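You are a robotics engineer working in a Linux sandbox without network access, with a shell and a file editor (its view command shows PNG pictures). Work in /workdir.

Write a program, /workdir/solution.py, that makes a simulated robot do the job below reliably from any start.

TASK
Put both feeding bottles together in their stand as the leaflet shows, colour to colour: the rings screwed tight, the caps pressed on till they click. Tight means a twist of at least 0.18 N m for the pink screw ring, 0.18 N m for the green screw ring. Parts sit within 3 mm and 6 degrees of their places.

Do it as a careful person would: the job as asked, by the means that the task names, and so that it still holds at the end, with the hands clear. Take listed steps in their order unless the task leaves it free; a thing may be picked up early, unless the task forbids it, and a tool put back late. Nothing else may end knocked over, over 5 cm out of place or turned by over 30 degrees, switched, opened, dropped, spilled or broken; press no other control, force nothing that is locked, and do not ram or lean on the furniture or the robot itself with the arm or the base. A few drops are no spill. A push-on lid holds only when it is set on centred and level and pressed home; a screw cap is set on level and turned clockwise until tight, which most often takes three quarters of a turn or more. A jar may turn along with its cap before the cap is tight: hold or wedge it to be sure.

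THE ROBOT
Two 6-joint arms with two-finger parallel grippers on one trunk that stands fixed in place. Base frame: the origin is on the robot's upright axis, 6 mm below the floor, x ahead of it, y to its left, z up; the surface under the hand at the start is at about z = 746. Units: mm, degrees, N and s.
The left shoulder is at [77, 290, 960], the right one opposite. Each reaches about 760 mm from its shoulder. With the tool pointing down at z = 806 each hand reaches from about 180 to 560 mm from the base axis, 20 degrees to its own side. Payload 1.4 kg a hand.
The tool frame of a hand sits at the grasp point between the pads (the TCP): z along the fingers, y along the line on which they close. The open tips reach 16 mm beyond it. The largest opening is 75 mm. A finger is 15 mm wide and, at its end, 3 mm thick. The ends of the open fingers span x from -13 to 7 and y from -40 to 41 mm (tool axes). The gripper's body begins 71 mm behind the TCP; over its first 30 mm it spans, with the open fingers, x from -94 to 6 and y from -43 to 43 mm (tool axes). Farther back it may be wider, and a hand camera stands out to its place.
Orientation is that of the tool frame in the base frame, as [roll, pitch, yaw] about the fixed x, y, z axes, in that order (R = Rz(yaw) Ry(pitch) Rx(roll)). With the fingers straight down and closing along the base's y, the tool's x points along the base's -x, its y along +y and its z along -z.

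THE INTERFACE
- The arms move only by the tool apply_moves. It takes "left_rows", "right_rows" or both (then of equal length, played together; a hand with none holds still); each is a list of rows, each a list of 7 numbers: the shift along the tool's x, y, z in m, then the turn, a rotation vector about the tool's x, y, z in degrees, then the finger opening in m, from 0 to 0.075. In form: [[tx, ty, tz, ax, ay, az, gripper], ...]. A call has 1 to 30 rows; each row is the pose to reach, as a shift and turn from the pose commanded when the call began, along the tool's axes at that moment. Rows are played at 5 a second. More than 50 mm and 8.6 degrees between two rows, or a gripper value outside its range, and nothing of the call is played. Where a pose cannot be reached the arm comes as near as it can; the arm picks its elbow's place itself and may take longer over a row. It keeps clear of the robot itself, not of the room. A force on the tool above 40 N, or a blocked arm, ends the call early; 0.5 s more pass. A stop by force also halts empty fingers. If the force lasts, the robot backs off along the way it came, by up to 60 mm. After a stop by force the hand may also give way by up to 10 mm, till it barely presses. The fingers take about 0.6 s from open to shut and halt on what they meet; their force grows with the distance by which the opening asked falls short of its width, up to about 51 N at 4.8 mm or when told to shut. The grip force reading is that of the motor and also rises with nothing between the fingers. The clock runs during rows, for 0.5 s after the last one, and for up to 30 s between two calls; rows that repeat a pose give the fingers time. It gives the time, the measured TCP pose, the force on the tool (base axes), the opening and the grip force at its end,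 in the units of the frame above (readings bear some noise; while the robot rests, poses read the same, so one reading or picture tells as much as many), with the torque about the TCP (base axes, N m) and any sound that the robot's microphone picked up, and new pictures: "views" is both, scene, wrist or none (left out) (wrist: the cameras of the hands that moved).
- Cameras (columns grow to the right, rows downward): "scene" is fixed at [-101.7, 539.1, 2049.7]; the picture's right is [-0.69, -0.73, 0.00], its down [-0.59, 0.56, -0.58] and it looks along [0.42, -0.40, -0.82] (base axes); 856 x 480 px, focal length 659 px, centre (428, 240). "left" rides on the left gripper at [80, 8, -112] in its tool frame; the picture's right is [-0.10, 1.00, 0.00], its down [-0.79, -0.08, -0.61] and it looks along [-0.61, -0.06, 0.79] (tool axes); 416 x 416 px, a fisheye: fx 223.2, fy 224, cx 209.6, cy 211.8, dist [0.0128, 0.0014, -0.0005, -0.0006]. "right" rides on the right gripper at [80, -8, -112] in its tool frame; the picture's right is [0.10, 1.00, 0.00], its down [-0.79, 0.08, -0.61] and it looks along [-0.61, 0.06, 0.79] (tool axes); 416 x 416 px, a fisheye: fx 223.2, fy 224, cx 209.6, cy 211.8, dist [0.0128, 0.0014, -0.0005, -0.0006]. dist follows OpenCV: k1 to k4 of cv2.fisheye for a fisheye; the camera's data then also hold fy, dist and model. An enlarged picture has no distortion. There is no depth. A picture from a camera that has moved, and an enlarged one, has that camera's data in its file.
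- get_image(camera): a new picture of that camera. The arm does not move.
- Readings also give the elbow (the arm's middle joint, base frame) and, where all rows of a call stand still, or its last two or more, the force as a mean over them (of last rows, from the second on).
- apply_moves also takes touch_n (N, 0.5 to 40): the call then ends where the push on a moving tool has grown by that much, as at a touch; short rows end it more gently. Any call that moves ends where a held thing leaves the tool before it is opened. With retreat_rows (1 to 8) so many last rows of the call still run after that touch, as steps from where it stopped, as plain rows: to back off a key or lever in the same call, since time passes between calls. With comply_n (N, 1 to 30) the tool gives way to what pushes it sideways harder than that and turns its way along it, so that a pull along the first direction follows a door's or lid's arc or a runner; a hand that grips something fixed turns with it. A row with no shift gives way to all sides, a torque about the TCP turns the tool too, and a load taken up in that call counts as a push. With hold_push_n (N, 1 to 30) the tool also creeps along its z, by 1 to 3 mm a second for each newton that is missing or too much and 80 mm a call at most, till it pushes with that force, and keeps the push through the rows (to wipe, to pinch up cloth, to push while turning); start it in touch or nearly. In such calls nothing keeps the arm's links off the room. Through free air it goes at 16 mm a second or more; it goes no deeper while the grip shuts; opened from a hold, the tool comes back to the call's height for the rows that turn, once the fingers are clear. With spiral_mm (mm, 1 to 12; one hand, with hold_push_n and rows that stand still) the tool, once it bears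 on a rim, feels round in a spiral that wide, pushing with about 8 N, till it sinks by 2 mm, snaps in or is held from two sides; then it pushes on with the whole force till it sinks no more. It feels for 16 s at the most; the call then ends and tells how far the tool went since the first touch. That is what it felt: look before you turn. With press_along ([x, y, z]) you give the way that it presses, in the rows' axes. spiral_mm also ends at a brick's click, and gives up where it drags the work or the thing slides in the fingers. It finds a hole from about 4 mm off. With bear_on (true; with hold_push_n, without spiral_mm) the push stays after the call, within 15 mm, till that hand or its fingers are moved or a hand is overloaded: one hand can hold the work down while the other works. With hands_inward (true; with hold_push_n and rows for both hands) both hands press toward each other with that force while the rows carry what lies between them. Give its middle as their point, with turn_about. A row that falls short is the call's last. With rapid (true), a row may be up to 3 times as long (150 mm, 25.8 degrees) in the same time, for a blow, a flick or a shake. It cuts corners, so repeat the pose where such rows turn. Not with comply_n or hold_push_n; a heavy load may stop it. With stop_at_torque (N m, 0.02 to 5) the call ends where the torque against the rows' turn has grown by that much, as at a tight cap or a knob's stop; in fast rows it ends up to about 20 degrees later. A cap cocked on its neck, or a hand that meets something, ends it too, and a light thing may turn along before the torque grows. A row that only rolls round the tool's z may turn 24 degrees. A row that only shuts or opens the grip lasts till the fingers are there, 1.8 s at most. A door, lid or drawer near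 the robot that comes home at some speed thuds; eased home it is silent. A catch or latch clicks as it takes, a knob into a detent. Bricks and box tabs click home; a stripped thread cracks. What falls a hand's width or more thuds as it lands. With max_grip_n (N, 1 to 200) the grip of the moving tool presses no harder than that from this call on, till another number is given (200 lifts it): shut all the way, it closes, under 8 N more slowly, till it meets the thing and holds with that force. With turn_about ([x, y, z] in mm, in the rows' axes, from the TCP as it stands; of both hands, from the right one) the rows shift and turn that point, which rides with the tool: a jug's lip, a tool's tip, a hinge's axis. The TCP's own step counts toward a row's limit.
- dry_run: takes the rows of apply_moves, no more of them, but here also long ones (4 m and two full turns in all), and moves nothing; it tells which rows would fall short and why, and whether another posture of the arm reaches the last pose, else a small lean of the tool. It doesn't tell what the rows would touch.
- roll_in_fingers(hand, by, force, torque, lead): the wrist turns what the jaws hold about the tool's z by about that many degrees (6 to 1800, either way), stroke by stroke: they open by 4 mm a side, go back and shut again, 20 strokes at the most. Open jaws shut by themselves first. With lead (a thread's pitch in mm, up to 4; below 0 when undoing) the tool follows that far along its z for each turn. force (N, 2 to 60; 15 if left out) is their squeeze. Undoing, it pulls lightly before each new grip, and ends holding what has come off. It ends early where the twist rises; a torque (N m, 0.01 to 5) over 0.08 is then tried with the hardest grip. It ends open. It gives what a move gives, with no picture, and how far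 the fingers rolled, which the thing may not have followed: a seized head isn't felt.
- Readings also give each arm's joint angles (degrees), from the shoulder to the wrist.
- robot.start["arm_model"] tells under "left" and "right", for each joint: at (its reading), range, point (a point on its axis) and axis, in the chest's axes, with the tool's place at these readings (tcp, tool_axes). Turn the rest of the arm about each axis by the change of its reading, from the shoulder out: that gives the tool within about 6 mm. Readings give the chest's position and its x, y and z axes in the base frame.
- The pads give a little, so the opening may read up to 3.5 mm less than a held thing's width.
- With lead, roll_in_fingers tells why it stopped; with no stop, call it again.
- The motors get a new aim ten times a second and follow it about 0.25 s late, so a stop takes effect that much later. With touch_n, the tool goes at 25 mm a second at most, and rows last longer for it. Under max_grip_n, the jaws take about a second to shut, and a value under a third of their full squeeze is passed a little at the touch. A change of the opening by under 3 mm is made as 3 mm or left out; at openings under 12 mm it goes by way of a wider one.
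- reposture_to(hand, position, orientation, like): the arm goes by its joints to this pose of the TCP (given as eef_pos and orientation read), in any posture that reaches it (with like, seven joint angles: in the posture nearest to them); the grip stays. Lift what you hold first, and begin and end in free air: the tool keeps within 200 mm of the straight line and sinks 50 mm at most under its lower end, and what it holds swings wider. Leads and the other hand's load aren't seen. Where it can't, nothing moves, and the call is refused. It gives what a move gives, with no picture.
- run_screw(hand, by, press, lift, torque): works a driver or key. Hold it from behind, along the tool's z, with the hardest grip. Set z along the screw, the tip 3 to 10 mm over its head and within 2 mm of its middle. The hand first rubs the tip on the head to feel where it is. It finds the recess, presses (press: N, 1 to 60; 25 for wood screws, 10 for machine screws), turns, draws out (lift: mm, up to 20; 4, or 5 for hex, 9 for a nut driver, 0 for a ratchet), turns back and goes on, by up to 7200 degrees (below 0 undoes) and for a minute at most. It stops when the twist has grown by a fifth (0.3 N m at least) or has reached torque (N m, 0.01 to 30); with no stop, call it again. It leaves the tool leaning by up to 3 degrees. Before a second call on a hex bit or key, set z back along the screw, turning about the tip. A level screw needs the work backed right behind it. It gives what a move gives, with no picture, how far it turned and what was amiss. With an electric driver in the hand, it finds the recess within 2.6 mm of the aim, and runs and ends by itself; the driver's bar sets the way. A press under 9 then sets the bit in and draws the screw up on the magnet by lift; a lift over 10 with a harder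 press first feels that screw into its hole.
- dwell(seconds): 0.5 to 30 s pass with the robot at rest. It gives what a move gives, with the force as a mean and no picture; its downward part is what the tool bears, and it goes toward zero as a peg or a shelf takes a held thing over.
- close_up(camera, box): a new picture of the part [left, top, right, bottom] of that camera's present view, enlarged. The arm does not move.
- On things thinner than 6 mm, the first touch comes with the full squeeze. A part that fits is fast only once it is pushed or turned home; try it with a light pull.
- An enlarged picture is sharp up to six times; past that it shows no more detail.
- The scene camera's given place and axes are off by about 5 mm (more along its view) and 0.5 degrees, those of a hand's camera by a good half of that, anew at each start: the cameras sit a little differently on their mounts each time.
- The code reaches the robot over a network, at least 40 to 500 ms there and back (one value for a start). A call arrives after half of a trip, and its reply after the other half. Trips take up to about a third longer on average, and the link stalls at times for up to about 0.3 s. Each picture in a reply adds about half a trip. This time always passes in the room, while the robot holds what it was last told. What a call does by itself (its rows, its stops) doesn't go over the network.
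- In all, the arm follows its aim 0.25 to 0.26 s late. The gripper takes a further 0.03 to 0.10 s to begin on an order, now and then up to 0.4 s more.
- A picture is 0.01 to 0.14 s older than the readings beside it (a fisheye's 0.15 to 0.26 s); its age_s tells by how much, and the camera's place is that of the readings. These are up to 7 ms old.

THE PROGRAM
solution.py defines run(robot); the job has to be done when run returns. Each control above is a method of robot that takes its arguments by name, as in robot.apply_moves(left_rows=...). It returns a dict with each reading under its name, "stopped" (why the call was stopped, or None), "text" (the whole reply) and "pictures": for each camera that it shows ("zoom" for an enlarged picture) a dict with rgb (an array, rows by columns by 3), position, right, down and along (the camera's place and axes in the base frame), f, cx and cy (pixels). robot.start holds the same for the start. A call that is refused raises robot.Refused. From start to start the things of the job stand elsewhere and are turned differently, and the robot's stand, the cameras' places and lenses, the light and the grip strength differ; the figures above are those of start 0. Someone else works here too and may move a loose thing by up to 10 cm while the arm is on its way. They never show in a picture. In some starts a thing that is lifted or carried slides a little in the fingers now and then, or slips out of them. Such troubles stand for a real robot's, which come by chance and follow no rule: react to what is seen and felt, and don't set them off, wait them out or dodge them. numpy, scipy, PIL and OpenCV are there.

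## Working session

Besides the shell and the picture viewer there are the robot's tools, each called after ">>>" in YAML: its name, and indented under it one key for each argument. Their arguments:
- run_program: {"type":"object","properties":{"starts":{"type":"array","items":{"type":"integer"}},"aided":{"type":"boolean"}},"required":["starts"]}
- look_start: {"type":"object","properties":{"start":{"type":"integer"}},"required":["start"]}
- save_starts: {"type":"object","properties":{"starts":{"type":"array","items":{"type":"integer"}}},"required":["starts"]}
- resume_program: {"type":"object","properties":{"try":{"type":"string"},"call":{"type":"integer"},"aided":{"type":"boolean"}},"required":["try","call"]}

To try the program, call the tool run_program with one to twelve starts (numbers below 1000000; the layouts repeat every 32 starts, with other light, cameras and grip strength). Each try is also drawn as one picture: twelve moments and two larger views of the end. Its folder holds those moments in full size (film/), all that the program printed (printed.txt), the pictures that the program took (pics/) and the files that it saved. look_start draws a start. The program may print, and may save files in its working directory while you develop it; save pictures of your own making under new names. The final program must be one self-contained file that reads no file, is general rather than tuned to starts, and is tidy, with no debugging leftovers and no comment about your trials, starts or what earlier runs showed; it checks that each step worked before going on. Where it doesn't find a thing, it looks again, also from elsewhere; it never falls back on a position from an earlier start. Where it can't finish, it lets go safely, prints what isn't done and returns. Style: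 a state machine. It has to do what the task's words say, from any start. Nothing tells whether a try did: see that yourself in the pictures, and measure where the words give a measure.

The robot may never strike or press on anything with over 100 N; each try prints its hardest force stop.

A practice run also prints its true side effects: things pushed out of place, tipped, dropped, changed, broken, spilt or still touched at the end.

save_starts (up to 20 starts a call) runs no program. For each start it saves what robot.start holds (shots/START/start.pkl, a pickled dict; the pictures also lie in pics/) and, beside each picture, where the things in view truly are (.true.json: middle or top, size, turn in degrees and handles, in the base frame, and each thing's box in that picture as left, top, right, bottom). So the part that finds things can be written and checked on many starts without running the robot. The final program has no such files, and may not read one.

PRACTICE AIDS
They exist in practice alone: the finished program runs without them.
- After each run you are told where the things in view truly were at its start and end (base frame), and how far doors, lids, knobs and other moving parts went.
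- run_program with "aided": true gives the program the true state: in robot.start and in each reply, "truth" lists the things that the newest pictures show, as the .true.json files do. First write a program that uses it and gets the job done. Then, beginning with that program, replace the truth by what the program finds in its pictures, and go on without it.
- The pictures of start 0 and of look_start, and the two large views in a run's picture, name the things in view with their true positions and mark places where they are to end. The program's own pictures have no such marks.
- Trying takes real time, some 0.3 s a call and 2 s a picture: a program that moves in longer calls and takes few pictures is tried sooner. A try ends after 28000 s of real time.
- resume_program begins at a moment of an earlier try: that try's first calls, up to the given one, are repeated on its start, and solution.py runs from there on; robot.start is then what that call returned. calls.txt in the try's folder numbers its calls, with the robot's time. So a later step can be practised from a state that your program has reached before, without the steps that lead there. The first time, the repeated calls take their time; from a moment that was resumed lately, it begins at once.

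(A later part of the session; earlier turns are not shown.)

```bash
cd /workdir && ls && ls src exp tools && cat exp/base.py
```

```text
exp
lay.txt
pics
runs
shots
solution.py
src
start0
tools
view
exp:
__pycache__
b2.py
base.py
e1.py
e10.py
e2.py
e3.py
e4.py
e5.py
e6.py
e7.py
e8.py
e9.py
state.pkl

src:
10_geometry.py
20_shapes.py
30_vision.py

tools:
__pycache__
ba0.py
ba1.py
ba2.py
ba3.py
campose.py
colstat.py
dplot.py
fing.py
jan.py
k0.py
lay.py
layplot.py
lead.py
lead2.py
lib.py
mont.py
pr.sh
prof2.py
proffit.py
trace.py
import numpy as np, cv2, pickle, time, os
from scipy.spatial.transform import Rotation as Rot
np.set_printoptions(suppress=True,precision=2,linewidth=200)
SIDE={'left':1,'right':-1}
DOWN=np.diag([-1.,1.,-1.])
def rot(axis,deg):
    a=np.radians(deg);c,s=np.cos(a),np.sin(a)
    return np.array({'x':[[1,0,0],[0,c,-s],[0,s,c]],'y':[[c,0,s],[0,1,0],[-s,0,c]],'z':[[c,-s,0],[s,c,0],[0,0,1]]}[axis],float)
def pose(R,p):
    T=np.eye(4);T[:3,:3]=R;T[:3,3]=p;return T
def inv(T): return pose(T[:3,:3].T,-T[:3,:3].T@T[:3,3])
def rv(R): return Rot.from_matrix(R[:3,:3]).as_rotvec(degrees=True)
def rm(v): return Rot.from_rotvec(v,degrees=True).as_matrix()
def canon(h,j):
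    s=SIDE[h];return np.array([-s*j[0],j[1],j[3]-90,j[4]-90,s*(j[5]-90),s*j[6]])
def fk(h,q):
    R=rot('z',q[0]);p=np.array([60,300*SIDE[h],960.])+R@[20,0,0]
    R=R@rot('y',q[1]);p=p+R@[0,0,264]
    R=R@rot('y',q[2]);p=p+R@[245,0,60]
    R=R@rot('y',q[3]);p=p+R@[0,0,-74]
    R=R@rot('x',q[4])@rot('z',q[5])@DOWN
    return pose(R,p+R@[44,0,166.3])
def ik(h,T):
    R=T[:3,:3]@DOWN;w=T[:3,3]-T[:3,:3]@[44,0,166.3]-[60,300*SIDE[h],960]
    az=np.degrees(np.arctan2(w[1],w[0]));M=rot('z',-az)@R
    a5=np.degrees(np.arcsin(-M[1,2]));pit=np.arctan2(M[0,2],M[2,2]);a6=np.degrees(np.arctan2(M[1,0],M[1,1]))
    r=np.hypot(w[0],w[1])-20+74*np.sin(pit);z=w[2]+74*np.cos(pit);L=np.hypot(245,60)
    c=(r*r+z*z-264**2-L*L)/(2*264*L);e=np.arccos(np.clip(c,-1,1))
    a2=np.degrees(np.arctan2(r,z)-np.arctan2(L*np.sin(e),264+L*np.cos(e)));a3=np.degrees(e-np.arctan2(245,60))
    return np.array([az,a2,a3,np.degrees(pit)-a2-a3,a5,a6])
def jac(h,q):
    T=fk(h,q);J=np.zeros((6,6))
    for i in range(6):
        U=fk(h,q+np.eye(6)[i]*0.01);J[:3,i]=(U[:3,3]-T[:3,3])/1000/np.radians(.01);J[3:,i]=rv(U[:3,:3]@T[:3,:3].T)/.01
    return J
def tool(p,az=0,tilt=0,roll=0): return pose(rot('z',az)@rot('y',-tilt)@rot('z',roll)@DOWN,p)
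def azim(h,p): return np.degrees(np.arctan2(p[1]-300*SIDE[h],p[0]-60))
class X:
    def __init__(s,robot):
        s.robot=robot;s.r=robot.start;s.log=[('start',{},robot.start)]
        s.g={h:min(75,s.r[h+'_grip_width']) for h in SIDE};s.cmd={h:s.T(h) for h in SIDE}
    def T(s,h): return pose(Rot.from_euler('xyz',s.r[h+'_orientation'],degrees=True).as_matrix(),s.r[h+'_eef_pos'])
    def q(s,h): return canon(h,s.r[h+'_joint angles'])
    def call(s,name,**k):
        r=getattr(s.robot,name)(**k);s.log.append((name,k,r))
        if 'left_eef_pos' in r: s.r=r
        return r
    def rows(s,A,B,g,mm=30,deg=7):
        D=inv(A)@B;v=rv(D);n=int(max(1,np.ceil(np.linalg.norm(D[:3,3])/mm),np.ceil(np.linalg.norm(v)/deg)))
        n=min(n,28)
        return [[*map(float,D[:3,3]*k/n/1000),*map(float,v*k/n),g/1000] for k in range(1,n+1)]
    def go(s,h,B,mm=30,deg=7,hold=0,rel=False,**k):
        A=s.T(h) if rel else s.cmd[h]
        rows=s.rows(A,B,s.g[h],mm,deg);rows+=rows[-1:]*hold
        r=s.call('apply_moves',**{h+'_rows':rows},**k);s.cmd[h]=s.cmd[h]@inv(A)@B
        s.show(h,B);return r
    def show(s,h,B=None):
        r=s.r;T=s.T(h)
        print(len(s.log)-1,h,'p',T[:3,3],*(('err',T[:3,3]-B[:3,3],rv(T[:3,:3]@B[:3,:3].T)) if B is not None else ()),'F',r[h+'_wrist_force'],'M',r[h+'_torque'],'g',r[h+'_grip_width'],r[h+'_gripper_force'],r['stopped'] or '',[l for l in r['text'].split('\n') if not l.startswith(('left_','right_','time_s','chest','left joints allow','right joints allow'))] or '')
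    def grip(s,h,g,n=1,**k):
        s.g[h]=g;r=s.call('apply_moves',**{h+'_rows':[[0,0,0,0,0,0,g/1000]]*n},**k);s.show(h);return r
    def save(s): pickle.dump(s.log,open('log.pkl','wb'))
def run(robot):
    x=X(robot)
    try: main(x)
    finally: x.save()
def things(r):
    tr=r['truth'];return tr['things'] if isinstance(tr,dict) else tr
LO=np.array([-140,-85,-70,-175,-85,-115]);HI=np.array([140,115,80,-5,85,115])
def ok(h,T):
    q=ik(h,T);return np.all(q>LO)&np.all(q<HI)&(np.linalg.norm(fk(h,q)-T)<.1)
def jgo(x,h,B,hold=2,quiet=True,**k):
    qa,qb=ik(h,x.cmd[h]),ik(h,B);D=inv(x.cmd[h])@B
    n=int(min(27,max(2,np.linalg.norm(D[:3,3])/25,np.linalg.norm(rv(D))/5.5,abs(qb-qa).max()/5.5)+1));rows=[]
    for i in range(1,n+1):
        D=inv(x.cmd[h])@fk(h,qa+(qb-qa)*i/n);rows.append([*map(float,D[:3,3]/1000),*map(float,rv(D)),x.g[h]/1000])
    r=x.call('apply_moves',**{h+'_rows':rows+rows[-1:]*hold},**k);x.cmd[h]=B
    if not quiet or r['stopped'] or 'out of reach' in r['text']: x.show(h,B)
    return r
def pix(c,P):
    d=np.array([c['right'],c['down'],c['along']])@(np.array(P)-c['position'])
    if 'dist' in c:
        r=np.hypot(*d[:2]);return d[:2]/r*np.arctan2(r,d[2])*c['f']+[c['cx'],c['cy']],np.linalg.norm(d)
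    return d[:2]/d[2]*c['f']+[c['cx'],c['cy']],d[2]
def zoom(x,cam,c,P,mm):
    u,d=pix(c,P);m=mm/d*c['f'];H,W=c['rgb'].shape[:2]
    b=[int(max(u[0]-m,0)),int(max(u[1]-m,0)),int(min(u[0]+m,W)),int(min(u[1]+m,H))]
    if b[2]-b[0]<8 or b[3]-b[1]<8: return None
    r=x.call('close_up',camera=cam,box=b);cv2.imwrite(f"z{len(x.log)-1:03d}_{cam}.png",r['pictures']['zoom']['rgb'][...,::-1]);return r
```

```bash
cd /workdir && cat exp/b2.py && cat exp/e10.py && cat tools/pr.sh
```

```text
import sys;sys.path.insert(0,'/workdir/tools');sys.path.insert(0,'/workdir/exp')
import ba3,sol as S,campose
ST=os.getcwd().split('start')[-1].split('_')[0]
CAL=pickle.load(open('/workdir/runs/007_start%s/cal.pkl'%ST,'rb'))
W0=np.array([.4,1.7,1.1,1.3,.95,.8])
ARMS=[]
class A:
    def __init__(s,x,h):
        ARMS.append(s)
        s.x,s.h=x,h;s.c=ik(h,x.T(h));s.dir=np.zeros(6);s.tint=None;s.K=np.array([[.45,2.1,1.4,1.3,1,.9],[.45,1.6,1,1.4,1.1,.9]])
        if os.path.exists('/workdir/exp/state.pkl') and x.r['time_s']>0:
            s.c,s.dir,x.g[h]=pickle.load(open('/workdir/exp/state.pkl','rb')).get((ST,h,x.r['time_s']),(s.c,s.dir,x.g[h]))
    def note(s):
        f='/workdir/exp/state.pkl';d=pickle.load(open(f,'rb')) if os.path.exists(f) else {}
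        d.update({(ST,a.h,s.x.r['time_s']):(a.c,a.dir,s.x.g[a.h]) for a in ARMS});pickle.dump(d,open(f,'wb'))
    def q(s): return ik(s.h,s.x.T(s.h))
    def T(s): return ba3.model(s.h,CAL[s.h][0],s.q(),s.dir)
    def ik(s,T):
        G=T.copy()
        for _ in range(4): q=ik(s.h,G);G=fk(s.h,q)@inv(ba3.model(s.h,CAL[s.h][0],q,s.dir))@T
        if not ok(s.h,G): print('UNREACHABLE',ik(s.h,G))
        return ik(s.h,G)
    def play(s,cs,hold=2,**k):
        d=inv(fk(s.h,s.c))@fk(s.h,cs[0])
        if np.linalg.norm(d[:3,3])>45 or np.linalg.norm(rv(d))>8: cs=[(s.c+cs[0])/2]+cs
        D=[inv(fk(s.h,s.c))@fk(s.h,c) for c in cs];rows=[[*map(float,d[:3,3]/1000),*map(float,rv(d)),s.x.g[s.h]/1000] for d in D]
        q=s.q();r=s.x.call('apply_moves',**{s.h+'_rows':rows+rows[-1:]*hold},**k);s.c=s.q() if r['stopped'] else cs[-1];d=s.q()-q;s.dir=np.clip(s.dir+d/.12,-1,1);s.note()
        ex=[l for l in r['text'].split('\n') if not l.startswith(('left_','right_','time_s','chest','left joints allow','right joints allow','picture'))]
        if ex or r['stopped']: print('  !!',len(s.x.log)-1,r['stopped'],ex)
        return r
    def go(s,T,line=True,mm=25,deg=5.5,hold=2,**k):
        T0=s.T();q0=s.q();q1=s.ik(T);d=S.step_between(T0,T)
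        n=int(min(27,max(np.linalg.norm(d[:3])/mm,np.linalg.norm(d[3:])/deg,abs(q1-q0).max()/5.5)+1))
        qs=[q0]+[s.ik(S.nudged(T0,d*i/n)) if line else q0+(q1-q0)*i/n for i in range(1,n+1)];lead=s.c-q0;cs=[]
        for a,b in zip(qs,qs[1:]):
            f=np.clip(abs(b-a)/.1,0,1);lead=lead*(1-f)+f*np.sign(b-a)*W0*.85;cs.append(b+lead)
        return s.play(cs,hold,**k)
    def settle(s,T,n=12,v=False,tol=.8):
        import itertools
        Wt=np.array([1,1,.5,.6,.6,.3])
        for i in range(n+1):
            e=S.step_between(s.T(),T);q=s.q();J=np.radians(jac(s.h,q))*np.r_[[1000]*3,[57.3]*3][:,None]*Wt[:,None]
            if np.linalg.norm(e*Wt)<tol or i==n: break
            best=None
            for m in itertools.product((0,1),repeat=6):
                m=np.array(m)
                if not m.any(): continue
                Jm=J*m;nn=(Jm**2).sum(0);dq=np.linalg.solve(Jm.T@Jm+np.diag(.02*nn+1e-6),Jm.T@(e*Wt))
                cost=((Jm@dq-e*Wt)**2).sum()+(nn*(.02*dq**2+(.05*W0)**2)).sum()
                if best is None or cost<best[0]: best=cost,dq,m
            _,dq,m=best;sg=np.sign(dq)*m;k=(sg>0).astype(int);ix=np.arange(6)
            rest=np.where(m,q+dq+sg*W0*.3,q+np.clip(s.c-q,-.5*W0,.5*W0));peak=np.where(m,q+dq+sg*s.K[k,ix],rest)
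            s.play([rest,peak,peak,rest],0);d=s.q()-q
            s.K[k,ix]=np.clip(s.K[k,ix]+.7*sg*(dq-d),.5*W0,2*W0)
            if v: print('   e',e,'dq',dq,'got',d)
        print(len(s.x.log)-1,'settled',i,e,*(s.K if v else ()))
    def put(s,T,v=False,**k): s.go(T,**k);s.settle(T,v=v)
    def push(s,M,n=3,hold=2,**k):
        "move the command by a room motion given as function of share"
        C=ba3.model(s.h,CAL[s.h][0],s.c,s.dir);r=s.play([s.ik(M((i+1)/n)@C) for i in range(n)],hold,**k);s.show();return r
    def show(s):
        r=s.x.r;h=s.h;print(len(s.x.log)-1,h,'p',s.T()[:3,3],'lead',s.c-s.q(),'F',r[h+'_wrist_force'],'M',r[h+'_torque'],'g',r[h+'_grip_width'],r[h+'_gripper_force'])
    def grip(s,g,n=1,**k): s.x.g[s.h]=g;s.play([s.c],n-1,**k);s.show()
    def snap(s,P=None,mm=60,scene=False):
        c=s.x.call('get_image',camera=s.h)['pictures'][s.h];P=s.T()[:3,3] if P is None else P
        r=zoom(s.x,s.h,c,P,mm)
        if scene: zoom(s.x,'scene',SC,P,scene)
        return r
SC=pickle.load(open('/workdir/shots/%s/start.pkl'%ST,'rb'))['pictures']['scene']
def truth(x,*names,cam='scene'):
    tr=things(x.call('get_image',camera=cam));out=[t for n in names for t in tr if n in t['name']]
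    print('   T',len(x.log)-1,[(t['name'],t['centre'],t['yaw'],t['tilt']) for t in out]);return out
def up(d): return pose(np.eye(3),[0,0,d])
def spin(c,a,dz=0): return lambda f:up(dz*f)@S.about(np.array(c,float),[0,0,a*f])
def look(s,kind,col,G,spread=(4,4,4,4,4,4),mm=None,sq=None):
    sh=S.SHAPES[kind] if sq is None else S.Squashed(S.SHAPES[kind],sq);c=s.x.call('get_image',camera=s.h)['pictures'][s.h]
    if s.tint is None: s.tint=campose.tint(pickle.load(open('/workdir/shots/%s/start.pkl'%ST,'rb'))['pictures'][s.h]['rgb'])
    r=zoom(s.x,s.h,c,S.apply(G,sh.middle),mm or sh.size+20);pic=S.Picture(r['pictures']['zoom'],s.T()@CAL[s.h][1],s.tint)
    f=S.fit_shape(pic,sh,col,G,spread);cv2.imwrite(f'z{len(s.x.log)-1:03d}_{s.h}.png',campose.draw(pic,[f],1))
    print('   look',kind,f.pose[:3,3],f.pose[:3,2]*57.3,'%.2f %.2f'%(f.support,f.seen));return f.pose
def upr(p): return pose(np.eye(3),p)
def margin(h,T):
    q=ik(h,T);return min((q-LO).min(),(HI-q).min()) if ok(h,T) else -1
def best(h,Ts): 
    T=max(Ts,key=lambda T:margin(h,T));print('  margin',margin(h,T),ik(h,T));return T

def sync(s):
    q=s.q();T=fk(s.h,q);r=s.x.call('reposture_to',hand=s.h,position=list(map(float,T[:3,3])),orientation=list(map(float,Rot.from_matrix(T[:3,:3]).as_euler('xyz',degrees=True))),like=s.x.r[s.h+'_joint angles']);s.c=q;s.show();print(r['text'][-200:])
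KP=np.radians([80,80,80,10,10,10])
def work(s,Ts,w,hold=1,**k):
    qs=[s.q()]+[s.ik(T) for T in Ts];cs=[]
    for a,b in zip(qs,qs[1:]): cs.append(b+np.clip((b-a)/.3,-1,1)*W0*.7+jac(s.h,b).T@w/KP)
    s.play(cs,hold,**k);s.show()
def brief(x,*names):
    tr=things(x.r);print('      ',[(t['centre'],t['yaw'],t['tilt']) for n in names for t in tr if n in t['name']])
def main(x):
    L,R=A(x,'left'),A(x,'right');z0=739;c=np.array([441.7,-51,0]);x.call('get_image',camera='right')
    H=R.T();a=0
    for s in (0,0,2,2,2,4,4,4,4,6,6,6,6,8,8,8):
        T=R.T();c=S.apply(T,[0,0,0]);work(R,[spin(c,-k*2.5)(1)@pose(rm(S.swing(T[:3,2],H[:3,2]))@T[:3,:3],c) for k in range(1,5)],[-.1*s,s,-26,0,0,0],hold=3);brief(x,'green screw','green feed','stand')
    work(R,[R.T()],np.zeros(6));R.grip(70);R.go(up(70)@R.T());R.snap([442,-51,880]);brief(x,'green screw','green feed','stand')
    tr=[t for t in things(x.r) if 'green screw' in t['name']][0]['centre'];seat=np.array(tr)+[0,0,4.5]
    t=np.array([562,-20,z0]);g=tool([0,0,28],0,35)
    G=best('right',[pose(rot('z',azim('right',t)),t)@g]);R.go(up(190)@G,line=False);R.put(up(50)@G);P=look(R,'cap','green',upr(t));G[:3,3]+=P[:3,3]-t;R.put(G);R.snap()
    R.grip(0);R.go(up(190)@G);P=look(R,'cap','green',R.T()@inv(g));g=inv(P)@R.T()
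    H=best('right',[pose(rot('z',y),seat)@g for y in range(0,360,5)])
    R.put(up(50)@H,line=False);P=look(R,'ring','green',upr(seat-[0,0,16.2]),(2,2,2,1,1,1))
    R.put(up(14)@H);R.snap(seat)
    for d in (8,2): R.go(up(d)@H,mm=3);R.show();brief(x,'green teat','green screw','green feed')
    for f in (4,8,12,16,20,24,28,32): work(R,[R.T()],[0,0,-f,0,0,0]);brief(x,'green teat','green screw','green feed')
    R.snap(seat);work(R,[R.T()],[0,0,0,0,0,0]);R.grip(70);R.go(up(60)@R.T());R.snap(seat,90);brief(x,'green teat','green screw','green feed')
grep -v UNREACH $1/printed.txt | tr -s ' ' | sed 's/\.0,/,/g; s/\.0\]/]/g; s/right p//' | awk '/^ \[/{printf "%s",$0;next}{printf "\n%s",$0}' | cut -c1-260
```

```bash
cd /workdir && cat src/10_geometry.py src/20_shapes.py src/30_vision.py
```

```text
import itertools
from dataclasses import dataclass, field
from functools import cached_property

import cv2
import numpy as np
from scipy.ndimage import gaussian_filter1d
from scipy.spatial.transform import Rotation

# ---------------------------------------------------------------- geometry (mm, degrees)

X, Y, Z = np.eye(3)
norm = np.linalg.norm


def unit(v):
    return v / np.maximum(norm(v, axis=-1, keepdims=True), 1e-9)


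def turn(vector):
    """Rotation matrix of a rotation vector."""
    return cv2.Rodrigues(np.radians(np.asarray(vector, float)))[0]


def turn_of(matrix):
    """Rotation vector of a rotation matrix or pose."""
    return Rotation.from_matrix(matrix[:3, :3]).as_rotvec(degrees=True)


def pose(rotation=np.eye(3), position=(0, 0, 0)):
    result = np.eye(4)
    result[:3, :3], result[:3, 3] = rotation, position
    return result


def shift(vector):
    return pose(position=vector)


def inverse(frame):
    return pose(frame[:3, :3].T, -frame[:3, :3].T @ frame[:3, 3])


def apply(frame, points):
    return np.asarray(points) @ frame[:3, :3].T + frame[:3, 3]


def about(point, vector):
    """The motion that turns by a rotation vector about a point."""
    rotation = turn(vector)
    return pose(rotation, point - rotation @ point)


def nudged(frame, step):
    """A pose shifted by step[:3] and turned about its origin by step[3:], in the outer axes."""
    return pose(turn(step[3:6]) @ frame[:3, :3], frame[:3, 3] + step[:3])


def step_between(start, end):
    """The step that nudges one pose into another."""
    return np.r_[end[:3, 3] - start[:3, 3], turn_of(end[:3, :3] @ start[:3, :3].T)]


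def angle_between(a, b):
    return np.degrees(np.arctan2(norm(np.cross(a, b)), np.dot(a, b)))


def swing(a, b):
    """The shortest rotation vector that takes direction a to direction b."""
    return unit(np.cross(a, b)) * angle_between(a, b)


def heading(vector):
    return np.degrees(np.arctan2(vector[1], vector[0]))


def circle(radius, height, count=24):
    a = np.linspace(0, 2 * np.pi, count, endpoint=False)
    return np.c_[radius * np.cos(a), radius * np.sin(a), np.full(count, float(height))]


# ---------------------------------------------------------------- shapes of the parts

PAINT, GLASS, HOLLOW = "paint", "glass", "hollow"


@dataclass
class Outline:
    """Points on the edges of a shape, the edges' directions, and the ways out of the shape."""
    points: np.ndarray
    tangents: np.ndarray
    outward: np.ndarray
    colours: np.ndarray

    def part(self, keep):
        return Outline(self.points[keep], self.tangents[keep], self.outward[keep], self.colours[keep])

    @staticmethod
    def joined(pieces):
        points, tangents, outward, colours = zip(*pieces)
        names = np.repeat(colours, [len(p) for p in points])
        return Outline(np.vstack(points), np.vstack(tangents), np.vstack(outward), names)


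class Lathe:
    """A solid of revolution, given as corners (radius, height, kind of the face that follows)."""
    CELL = 0.25

    def __init__(self, *corners):
        self.profile = np.array([c[:2] for c in corners], float)
        self.faces = [c[2] if len(c) > 2 else PAINT for c in corners[:-1]]
        self.radius, self.height = self.profile.max(axis=0)
        self.middle = np.array([0, 0, self.height / 2])
        self.size = np.hypot(self.radius, self.height / 2)
        self.rims = np.array([circle(r, z) for r, z in self.profile])
        section = np.zeros((int(self.height / self.CELL) + 5, int(self.radius / self.CELL) + 3), np.uint8)
        cv2.fillPoly(section, [np.int32(np.round(self.profile / self.CELL + [0, 2]))], 1)
        self.section = cv2.erode(section, np.ones((3, 3), np.uint8)) > 0

    def contains(self, points):
        row = np.clip(points[..., 2] / self.CELL + 2.5, 0, self.section.shape[0] - 1).astype(int)
        column = np.minimum(np.hypot(points[..., 0], points[..., 1]) / self.CELL + 0.5, self.section.shape[1] - 1)
        return self.section[row, column.astype(int)]

    def pieces(self):
        """Convex pieces that make up the outer shape."""
        return np.concatenate([self.rims[:-1], self.rims[1:]], axis=1)

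    def outline(self, eye, colour, spacing):
        """The edges that show from the point eye."""
        radii, heights = self.profile.T
        ways = unit(np.diff(self.profile, axis=0))
        normals = np.c_[ways[:, 1], -ways[:, 0]]
        distance, bearing = np.hypot(eye[0], eye[1]), np.arctan2(eye[1], eye[0])
        pieces = []

        def spun(vector, angles):
            vector = np.broadcast_to(vector, (len(angles), 2))
            return np.stack([vector[:, 0] * np.cos(angles), vector[:, 0] * np.sin(angles), vector[:, 1]], axis=1)

        def faces_eye(i, angles):
            return normals[i, 0] * (distance * np.cos(angles - bearing) - radii[i]) + normals[i, 1] * (eye[2] - heights[i]) > 0

        for i in range(1, len(radii) - 1):
            before, after = self.faces[i - 1], self.faces[i]
            angles = np.arange(0, 2 * np.pi, min(spacing / radii[i], 0.5))
            first, second = faces_eye(i - 1, angles), faces_eye(i, angles)
            if before == after == HOLLOW or ways[i] @ normals[i - 1] > 0.01:
                continue
            if after == HOLLOW:
                shown, outward, name = first, ways[i - 1], "any"
            elif before == HOLLOW:
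                shown, outward, name = second, -ways[i], "any"
            elif before != after:
                shown, outward, name = first & second, ways[i - 1] if before == PAINT else -ways[i], colour
            else:
                shown, outward, name = first != second, normals[i - 1] + normals[i], colour if after == PAINT else "any"
            angles = angles[shown]
            pieces.append((spun(self.profile[i], angles), spun([1, 0], angles + np.pi / 2), spun(outward, angles), name))
        for i in np.flatnonzero(normals[:, 0] > 0.01):
            cosine = (radii[i] - normals[i, 1] * (eye[2] - heights[i]) / normals[i, 0]) / max(distance, 1e-6)
            count = int(norm(self.profile[i + 1] - self.profile[i]) / spacing)
            if abs(cosine) < 1 and count:
                along = self.profile[i] + np.outer((np.arange(count) + 0.5) / count, self.profile[i + 1] - self.profile[i])
                for side in (1, -1):
                    angles = np.full(count, bearing + side * np.arccos(cosine))
                    pieces.append((spun(along, angles), spun(ways[i], angles), spun(normals[i], angles),
                                   colour if self.faces[i] == PAINT else "any"))
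        edges = Outline.joined(pieces)
        steps = np.arange(1.5, 50, 2.0)[:, None] * unit(eye - edges.points)[:, None]
        covered = self.contains(edges.points[:, None] + steps).any(axis=1)
        if GLASS not in self.faces:
            covered |= self.contains(edges.points[:, None] - steps).any(axis=1) & (edges.colours != "any")
        return edges.part(~covered)


class Squashed:
    """A soft shape that the fingers have narrowed along its y axis."""

    def __init__(self, shape, share):
        self.shape, self.factors = shape, np.array([1, share, 1])
        self.middle, self.size = shape.middle, shape.size

    def outline(self, eye, colour, spacing):
        edges = self.shape.outline(eye / self.factors, colour, spacing)
        return Outline(edges.points * self.factors, edges.tangents * self.factors, edges.outward, edges.colours)


class StandShape:
    """The wooden stand: its x axis runs from the pink hole to the green one."""
    HOLES = {"pink": np.array([-52.0, 0, 0]), "green": np.array([52.0, 0, 0])}
    MARK_RADII = (29.5, 37.0)
    FLOOR = 8.0
    radius, height, size = 46.0, 36.0, 100.0
    middle = np.array([0, 0, 36.0])

    def pieces(self):
        return np.vstack([circle(self.radius, z) + hole for hole in self.HOLES.values() for z in (0, self.height)])[None]

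    def outline(self, eye, colour, spacing):
        pieces = []
        for (name, hole), (radius, way) in itertools.product(self.HOLES.items(), zip(self.MARK_RADII, (-1, 1))):
            radial = circle(1, 0, max(12, int(6.3 * radius / spacing)))
            pieces.append((hole + radius * radial + self.height * Z, np.cross(Z, radial), way * radial, name))
        return Outline.joined(pieces)


SHAPES = {
    "stand": StandShape(),
    "bottle": Lathe((0, 0, GLASS), (23.5, 0, GLASS), (26, 2.5, GLASS), (26.15, 60, PAINT), (26.15, 92, GLASS),
                    (26, 98, GLASS), (23.7, 104, GLASS), (17.5, 111, GLASS), (18, 114, GLASS), (18, 126, GLASS),
                    (15.8, 126, HOLLOW), (15.8, 110, HOLLOW), (0, 110)),
    "tube": Lathe((0, 0), (3.8, 0), (5, 2), (5, 80), (14.6, 92), (15, 98), (18, 98), (18, 104), (9.5, 104),
                  (9.2, 108.7), (7.6, 112), (0, 112)),
    "teat": Lathe((0, 0), (18, 0), (18, 2.6), (13.7, 2.6), (13.2, 13.5), (12.6, 15.5), (10.5, 20.9), (5.9, 26.7),
                  (5.5, 30.6), (6, 34.9), (4.5, 38.8), (0, 40)),
    "ring": Lathe((19, 20.5, HOLLOW), (19, 0), (24.4, 0), (24.4, 16.2), (22, 16.2), (22, 21.8), (20.8, 23.5),
                  (14, 23.5, HOLLOW), (14, 20.5, HOLLOW), (19, 20.5)),
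    "cap": Lathe((0, 0), (25, 0), (25, 28.4), (22.6, 40.3), (17.2, 48.9), (0, 50)),
}

# ---------------------------------------------------------------- pictures

# Each colour is a stretch in the plane (log R/G, log B/G), measured from the colour of the table.
COLOURS = {
    "table": ((-0.03, 0.04), (0.02, -0.04)),
    "grey": ((0.08, -0.14), (0.17, -0.27)),
    "pink": ((0.34, -0.11), (1.50, 0.42)),
    "green": ((-0.16, -0.48), (-1.30, -1.20)),
    "blue": ((-0.25, 0.10), (-1.30, 0.70)),
    "amber": ((0.27, -0.62), (0.52, -1.50)),
    "wood": ((0.27, -0.43), (0.60, -0.88)),
}
TINT_RANGE, TINT_CELLS = 1.6, 256


def colour_tables():
    """For each colour, how surely a tint belongs to it."""
    axis = np.linspace(-TINT_RANGE, TINT_RANGE, TINT_CELLS)
    grid = np.stack(np.meshgrid(axis, axis, indexing="ij"), axis=-1)
    weights = {}
    for name, ends in COLOURS.items():
        start, way = np.array(ends[0]), np.subtract(ends[1], ends[0])
        share = np.clip((grid - start) @ way / (way @ way), 0, 1)
        weights[name] = np.exp(-norm(grid - start - share[..., None] * way, axis=-1) / 0.025)
    total = sum(weights.values())
    return {name: np.float32(weight / total) for name, weight in weights.items()}


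COLOUR_TABLES = colour_tables()


def tints_of(rgb):
    logs = np.log(cv2.GaussianBlur(np.float32(rgb), (0, 0), 0.7) + 6)
    return np.dstack([logs[..., 0] - logs[..., 1], logs[..., 2] - logs[..., 1]])


def sample(image, pixels):
    flat = np.float32(pixels.reshape(pixels.shape[0], -1, 2))
    values = cv2.remap(image, flat, None, cv2.INTER_LINEAR, borderMode=cv2.BORDER_REPLICATE)
    return values.reshape(pixels.shape[:-1] + image.shape[2:])


class Picture:
    """A picture with its lens and the pose of its camera (x right, y down, z along the view)."""

    def __init__(self, shot, place, table_tint):
        self.rgb = np.float32(shot["rgb"])
        self.focal = np.array([shot["f"], shot.get("fy", shot["f"])])
        self.centre = np.array([shot["cx"], shot["cy"]]) - 0.5
        self.fisheye = shot.get("dist")
        self.place, self.table_tint = place, table_tint
        self.hidden = np.zeros(self.rgb.shape[:2], np.uint8)
        self._colours = {}

    @cached_property
    def _cells(self):
        scaled = (tints_of(self.rgb) - self.table_tint + TINT_RANGE) / (2 * TINT_RANGE) * (TINT_CELLS - 1)
        return np.clip(scaled + 0.5, 0, TINT_CELLS - 1).astype(int)

    def colour(self, name):
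        """How surely each pixel has that colour."""
        if name not in self._colours:
            self._colours[name] = COLOUR_TABLES[name][self._cells[..., 0], self._cells[..., 1]]
        return self._colours[name]

    def _bend(self, angle):
        k1, k2, k3, k4 = self.fisheye
        square = np.minimum(angle * angle, 2.5)
        return 1 + square * (k1 + square * (k2 + square * (k3 + square * k4)))

    def project(self, points):
        local = (points - self.place[:3, 3]) @ self.place[:3, :3]
        if self.fisheye is None:
            return local[..., :2] / np.maximum(local[..., 2:], 5.0) * self.focal + self.centre
        off_axis = np.hypot(local[..., :1], local[..., 1:2]) + 1e-9
        angle = np.arctan2(off_axis, local[..., 2:])
        return local[..., :2] * (angle * self._bend(angle) / off_axis) * self.focal + self.centre

    def rays(self, pixels):
        flat = (pixels - self.centre) / self.focal
        radius = norm(flat, axis=-1, keepdims=True) + 1e-9
        angle = np.arctan(radius) if self.fisheye is None else radius / self._bend(radius / self._bend(radius))
        return np.concatenate([flat / radius * np.sin(angle), np.cos(angle)], axis=-1) @ self.place[:3, :3].T

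    def on_level(self, pixels, height):
        """Where the rays through these pixels meet a level plane."""
        rays = self.rays(pixels)
        return self.place[:3, 3] + rays * (height - self.place[2, 3]) / np.minimum(rays[..., 2:], -1e-3)

    def scale(self, point):
        """Pixels per mm near a point."""
        local = (point - self.place[:3, 3]) @ self.place[:3, :3]
        return self.focal[0] / max(local[2] if self.fisheye is None else norm(local), 20)

    def shows(self, pixels, hidden=None):
        """Which pixels lie in the picture with nothing known in front of them."""
        limit = np.array(self.rgb.shape[1::-1])
        inside = ((pixels > 3) & (pixels < limit - 4)).all(axis=-1)
        if self.fisheye is not None:
            inside &= norm((pixels - self.centre) / self.focal, axis=-1) < 1.06
        cells = np.clip(pixels + 0.5, 0, limit - 1).astype(int)
        return inside & ((self.hidden if hidden is None else hidden)[cells[..., 1], cells[..., 0]] == 0)

    def cover(self, pieces, margin=0):
        """A mask of the pixels that these convex pieces cover."""
        mask = np.zeros_like(self.hidden)
        for piece in pieces:
            if ((piece - self.place[:3, 3]) @ self.place[:3, 2]).max() > 5:
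                hull = cv2.convexHull(np.int32(np.clip(self.project(piece), -8000, 8000) * 4))
                cv2.fillConvexPoly(mask, hull, 1, shift=2)
        width = 2 * int(round(margin)) + 1
        return cv2.dilate(mask, cv2.getStructuringElement(cv2.MORPH_ELLIPSE, (width, width)))


# ---------------------------------------------------------------- fitting a shape to a picture

@dataclass
class Fit:
    """A pose found in a picture. The weight is the inverse covariance of a step that nudges it."""
    pose: np.ndarray
    weight: np.ndarray
    support: float
    seen: float

    @property
    def good(self):
        return self.support > 0.6 and self.seen > 0.3


def trace(picture, frame, edges):
    """Points of an outline in the room and in the picture, with its normals in the picture."""
    points = apply(frame, edges.points)
    pixels = picture.project(points)
    along = picture.project(points + 0.1 * edges.tangents @ frame[:3, :3].T) - pixels
    outward = picture.project(points + 0.1 * edges.outward @ frame[:3, :3].T) - pixels
    normals = unit(along[:, ::-1] * [1, -1])
    return points, pixels, normals * np.where((normals * outward).sum(axis=1) < 0, -1, 1)[:, None]


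def best_slide(picture, pixels, normals, colours, reach, stride):
    """The shift in the picture that lays an outline best on the borders of its colours."""
    steps = np.arange(-np.ceil(reach / stride), np.ceil(reach / stride) + 1) * stride
    slides = np.stack(np.meshgrid(steps, steps), axis=-1).reshape(-1, 2)
    score = np.zeros(len(slides))
    for name in set(colours) - {"any"}:
        chosen = colours == name
        share = cv2.GaussianBlur(picture.colour(name) * (picture.hidden == 0), (0, 0), stride / 2)
        spots, across = pixels[chosen][:, None] + slides, stride * normals[chosen][:, None]
        score += np.maximum(sample(share, spots - across) - sample(share, spots + across), 0).sum(axis=0)
    return slides[np.argmax(score * (1 - 0.25 * (norm(slides, axis=1) / reach) ** 2))]


def find_edges(picture, pixels, normals, colours, reach):
    """How far along its normal each edge truly lies, and whether it was found."""
    offsets, found = np.zeros(len(pixels)), np.full(len(pixels), reach < 4)
    stride = max(1.0, reach / 10)
    steps = np.arange(-np.ceil(reach / stride) - 3, np.ceil(reach / stride) + 4) * stride
    for name in set(colours) - {"any"}:
        chosen = colours == name
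        share = sample(picture.colour(name), pixels[chosen][:, None] + normals[chosen][:, None] * steps[:, None])
        means = (share[:, :-2] + share[:, 1:-1] + share[:, 2:]) / 3
        fall = means[:, :-4] - means[:, 4:]
        best = np.argmax(fall * np.exp(-0.3 * (steps[3:-3] / reach) ** 2), axis=1)
        offsets[chosen], found[chosen] = steps[3:-3][best], fall[np.arange(len(best)), best] > 0.4
    if reach < 8:
        steps = np.arange(-5, 5.1, 0.5)
        values = sample(picture.rgb, pixels[:, None] + normals[:, None] * (offsets[:, None] + steps)[..., None])
        slopes = gaussian_filter1d(values, 1.5, axis=1, order=1)
        hues = slopes - np.where(colours == "any", 0, 0.6)[:, None, None] * slopes.mean(axis=2, keepdims=True)
        strength = norm(hues, axis=2)
        best = 5 + np.argmax(strength[:, 5:-5], axis=1)
        before, peak, after = (strength[np.arange(len(best)), best + k] for k in (-1, 0, 1))
        offsets += steps[best] + np.clip(0.25 * (before - after) / (before - 2 * peak + after - 1e-9), -0.5, 0.5)
        found &= (peak >= np.maximum(before, after)) & (peak > np.where(colours == "any", 3.0, 1.0))
    return offsets, found


def edge_slopes(picture, frame, points, pixels, normals):
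    """How each edge moves along its normal when the pose is nudged."""
    moves = np.stack([((picture.project(points + 0.05 * axis) - pixels) * normals).sum(axis=1) / 0.05 for axis in (X, Y, Z)], axis=1)
    return np.c_[moves, np.radians(np.cross(points - frame[:3, 3], moves))]


def fit_shape(picture, shape, colour, guess, spread, hidden=None):
    """Fits a shape near a guessed pose; spread is the doubt of the guess, as a step about the shape's middle."""
    hidden = picture.hidden if hidden is None else hidden | picture.hidden
    spread = np.asarray(spread, float)
    start = frame = guess @ shift(shape.middle)
    scale = picture.scale(start[:3, 3])
    failure = Fit(guess, np.zeros((6, 6)), 0.0, 0.0)

    def edges_now():
        edges = shape.outline(apply(inverse(frame), picture.place[:3, 3]) + shape.middle, colour, max(1.0, 2.0 / scale))
        edges.points = edges.points - shape.middle
        return edges

    reach = 2.5 * scale * (spread[:3].max() + np.radians(spread[3:].max()) * shape.size / 2)
    stride = max(2.0, 2.5 * scale, reach / 16)
    if reach > 2 * stride:
        edges = edges_now()
        edges = edges.part(slice(None, None, len(edges.points) // 80 + 1))
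        _, pixels, normals = trace(picture, frame, edges)
        slid = picture.project(start[:3, 3]) + best_slide(picture, pixels, normals, edges.colours, reach, stride)
        ray, offset = picture.rays(slid), start[:3, 3] - picture.place[:3, 3]
        depth = (ray * offset / spread[:3] ** 2).sum() / (ray * ray / spread[:3] ** 2).sum()
        frame = pose(start[:3, :3], picture.place[:3, 3] + depth * ray)
        reach = min(reach, 2.5 * stride)
    reaches = [3.0, 3.0, 3.0]
    while reaches[0] < reach:
        reaches.insert(0, reaches[0] * 1.6)
    for count, reach in enumerate(reaches):
        if count in (0, len(reaches) - 2):
            every = edges_now()
        points, pixels, normals = trace(picture, frame, every)
        shown = picture.shows(pixels, hidden)
        if shown.sum() < 8:
            return failure
        points, pixels, normals, colours = points[shown], pixels[shown], normals[shown], every.colours[shown]
        offsets, found = find_edges(picture, pixels, normals, colours, reach)
        plain = colours == "any"
        slopes = np.c_[edge_slopes(picture, frame, points, pixels, normals), ~plain, plain]
        prior = np.diag(1 / np.r_[spread, 0.15, 0.4] ** 2)
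        noise = max(reach / 3 - 0.5, 0.5) * np.sqrt(max(1, len(pixels) / 80)) * np.where(plain, 2, 1)
        step = np.zeros(8)
        for tolerance in (reach / 2, reach / 4, reach / 5):
            weights = found / (1 + ((offsets - slopes @ step) / tolerance) ** 2) ** 2 / noise ** 2
            weight = slopes.T @ (weights[:, None] * slopes)
            step = np.linalg.solve(weight + prior, slopes.T @ (weights * offsets) + prior @ np.r_[step_between(frame, start), 0, 0])
        frame = nudged(frame, step)
    agree = found & (abs(offsets - slopes @ step) < max(0.9, 0.45 * scale))
    judged = ~plain if (~plain).any() else plain
    weight = weight[:6, :6] - weight[:6, 6:] @ np.linalg.solve((weight + prior)[6:, 6:], weight[6:, :6])
    lever = np.eye(6)
    lever[:3, 3:] = np.radians(np.cross(np.eye(3), frame[:3, :3] @ shape.middle).T)
    seen = judged.sum() / max((every.colours != "any").sum() or len(every.points), 1)
    result = Fit(frame @ shift(-shape.middle), lever.T @ weight @ lever, float(agree[judged].mean()), float(seen))
    result.debug = (pixels, agree, points, normals, offsets - slopes[:, :6] @ step[:6], colours)  # DEBUG
    return result
```

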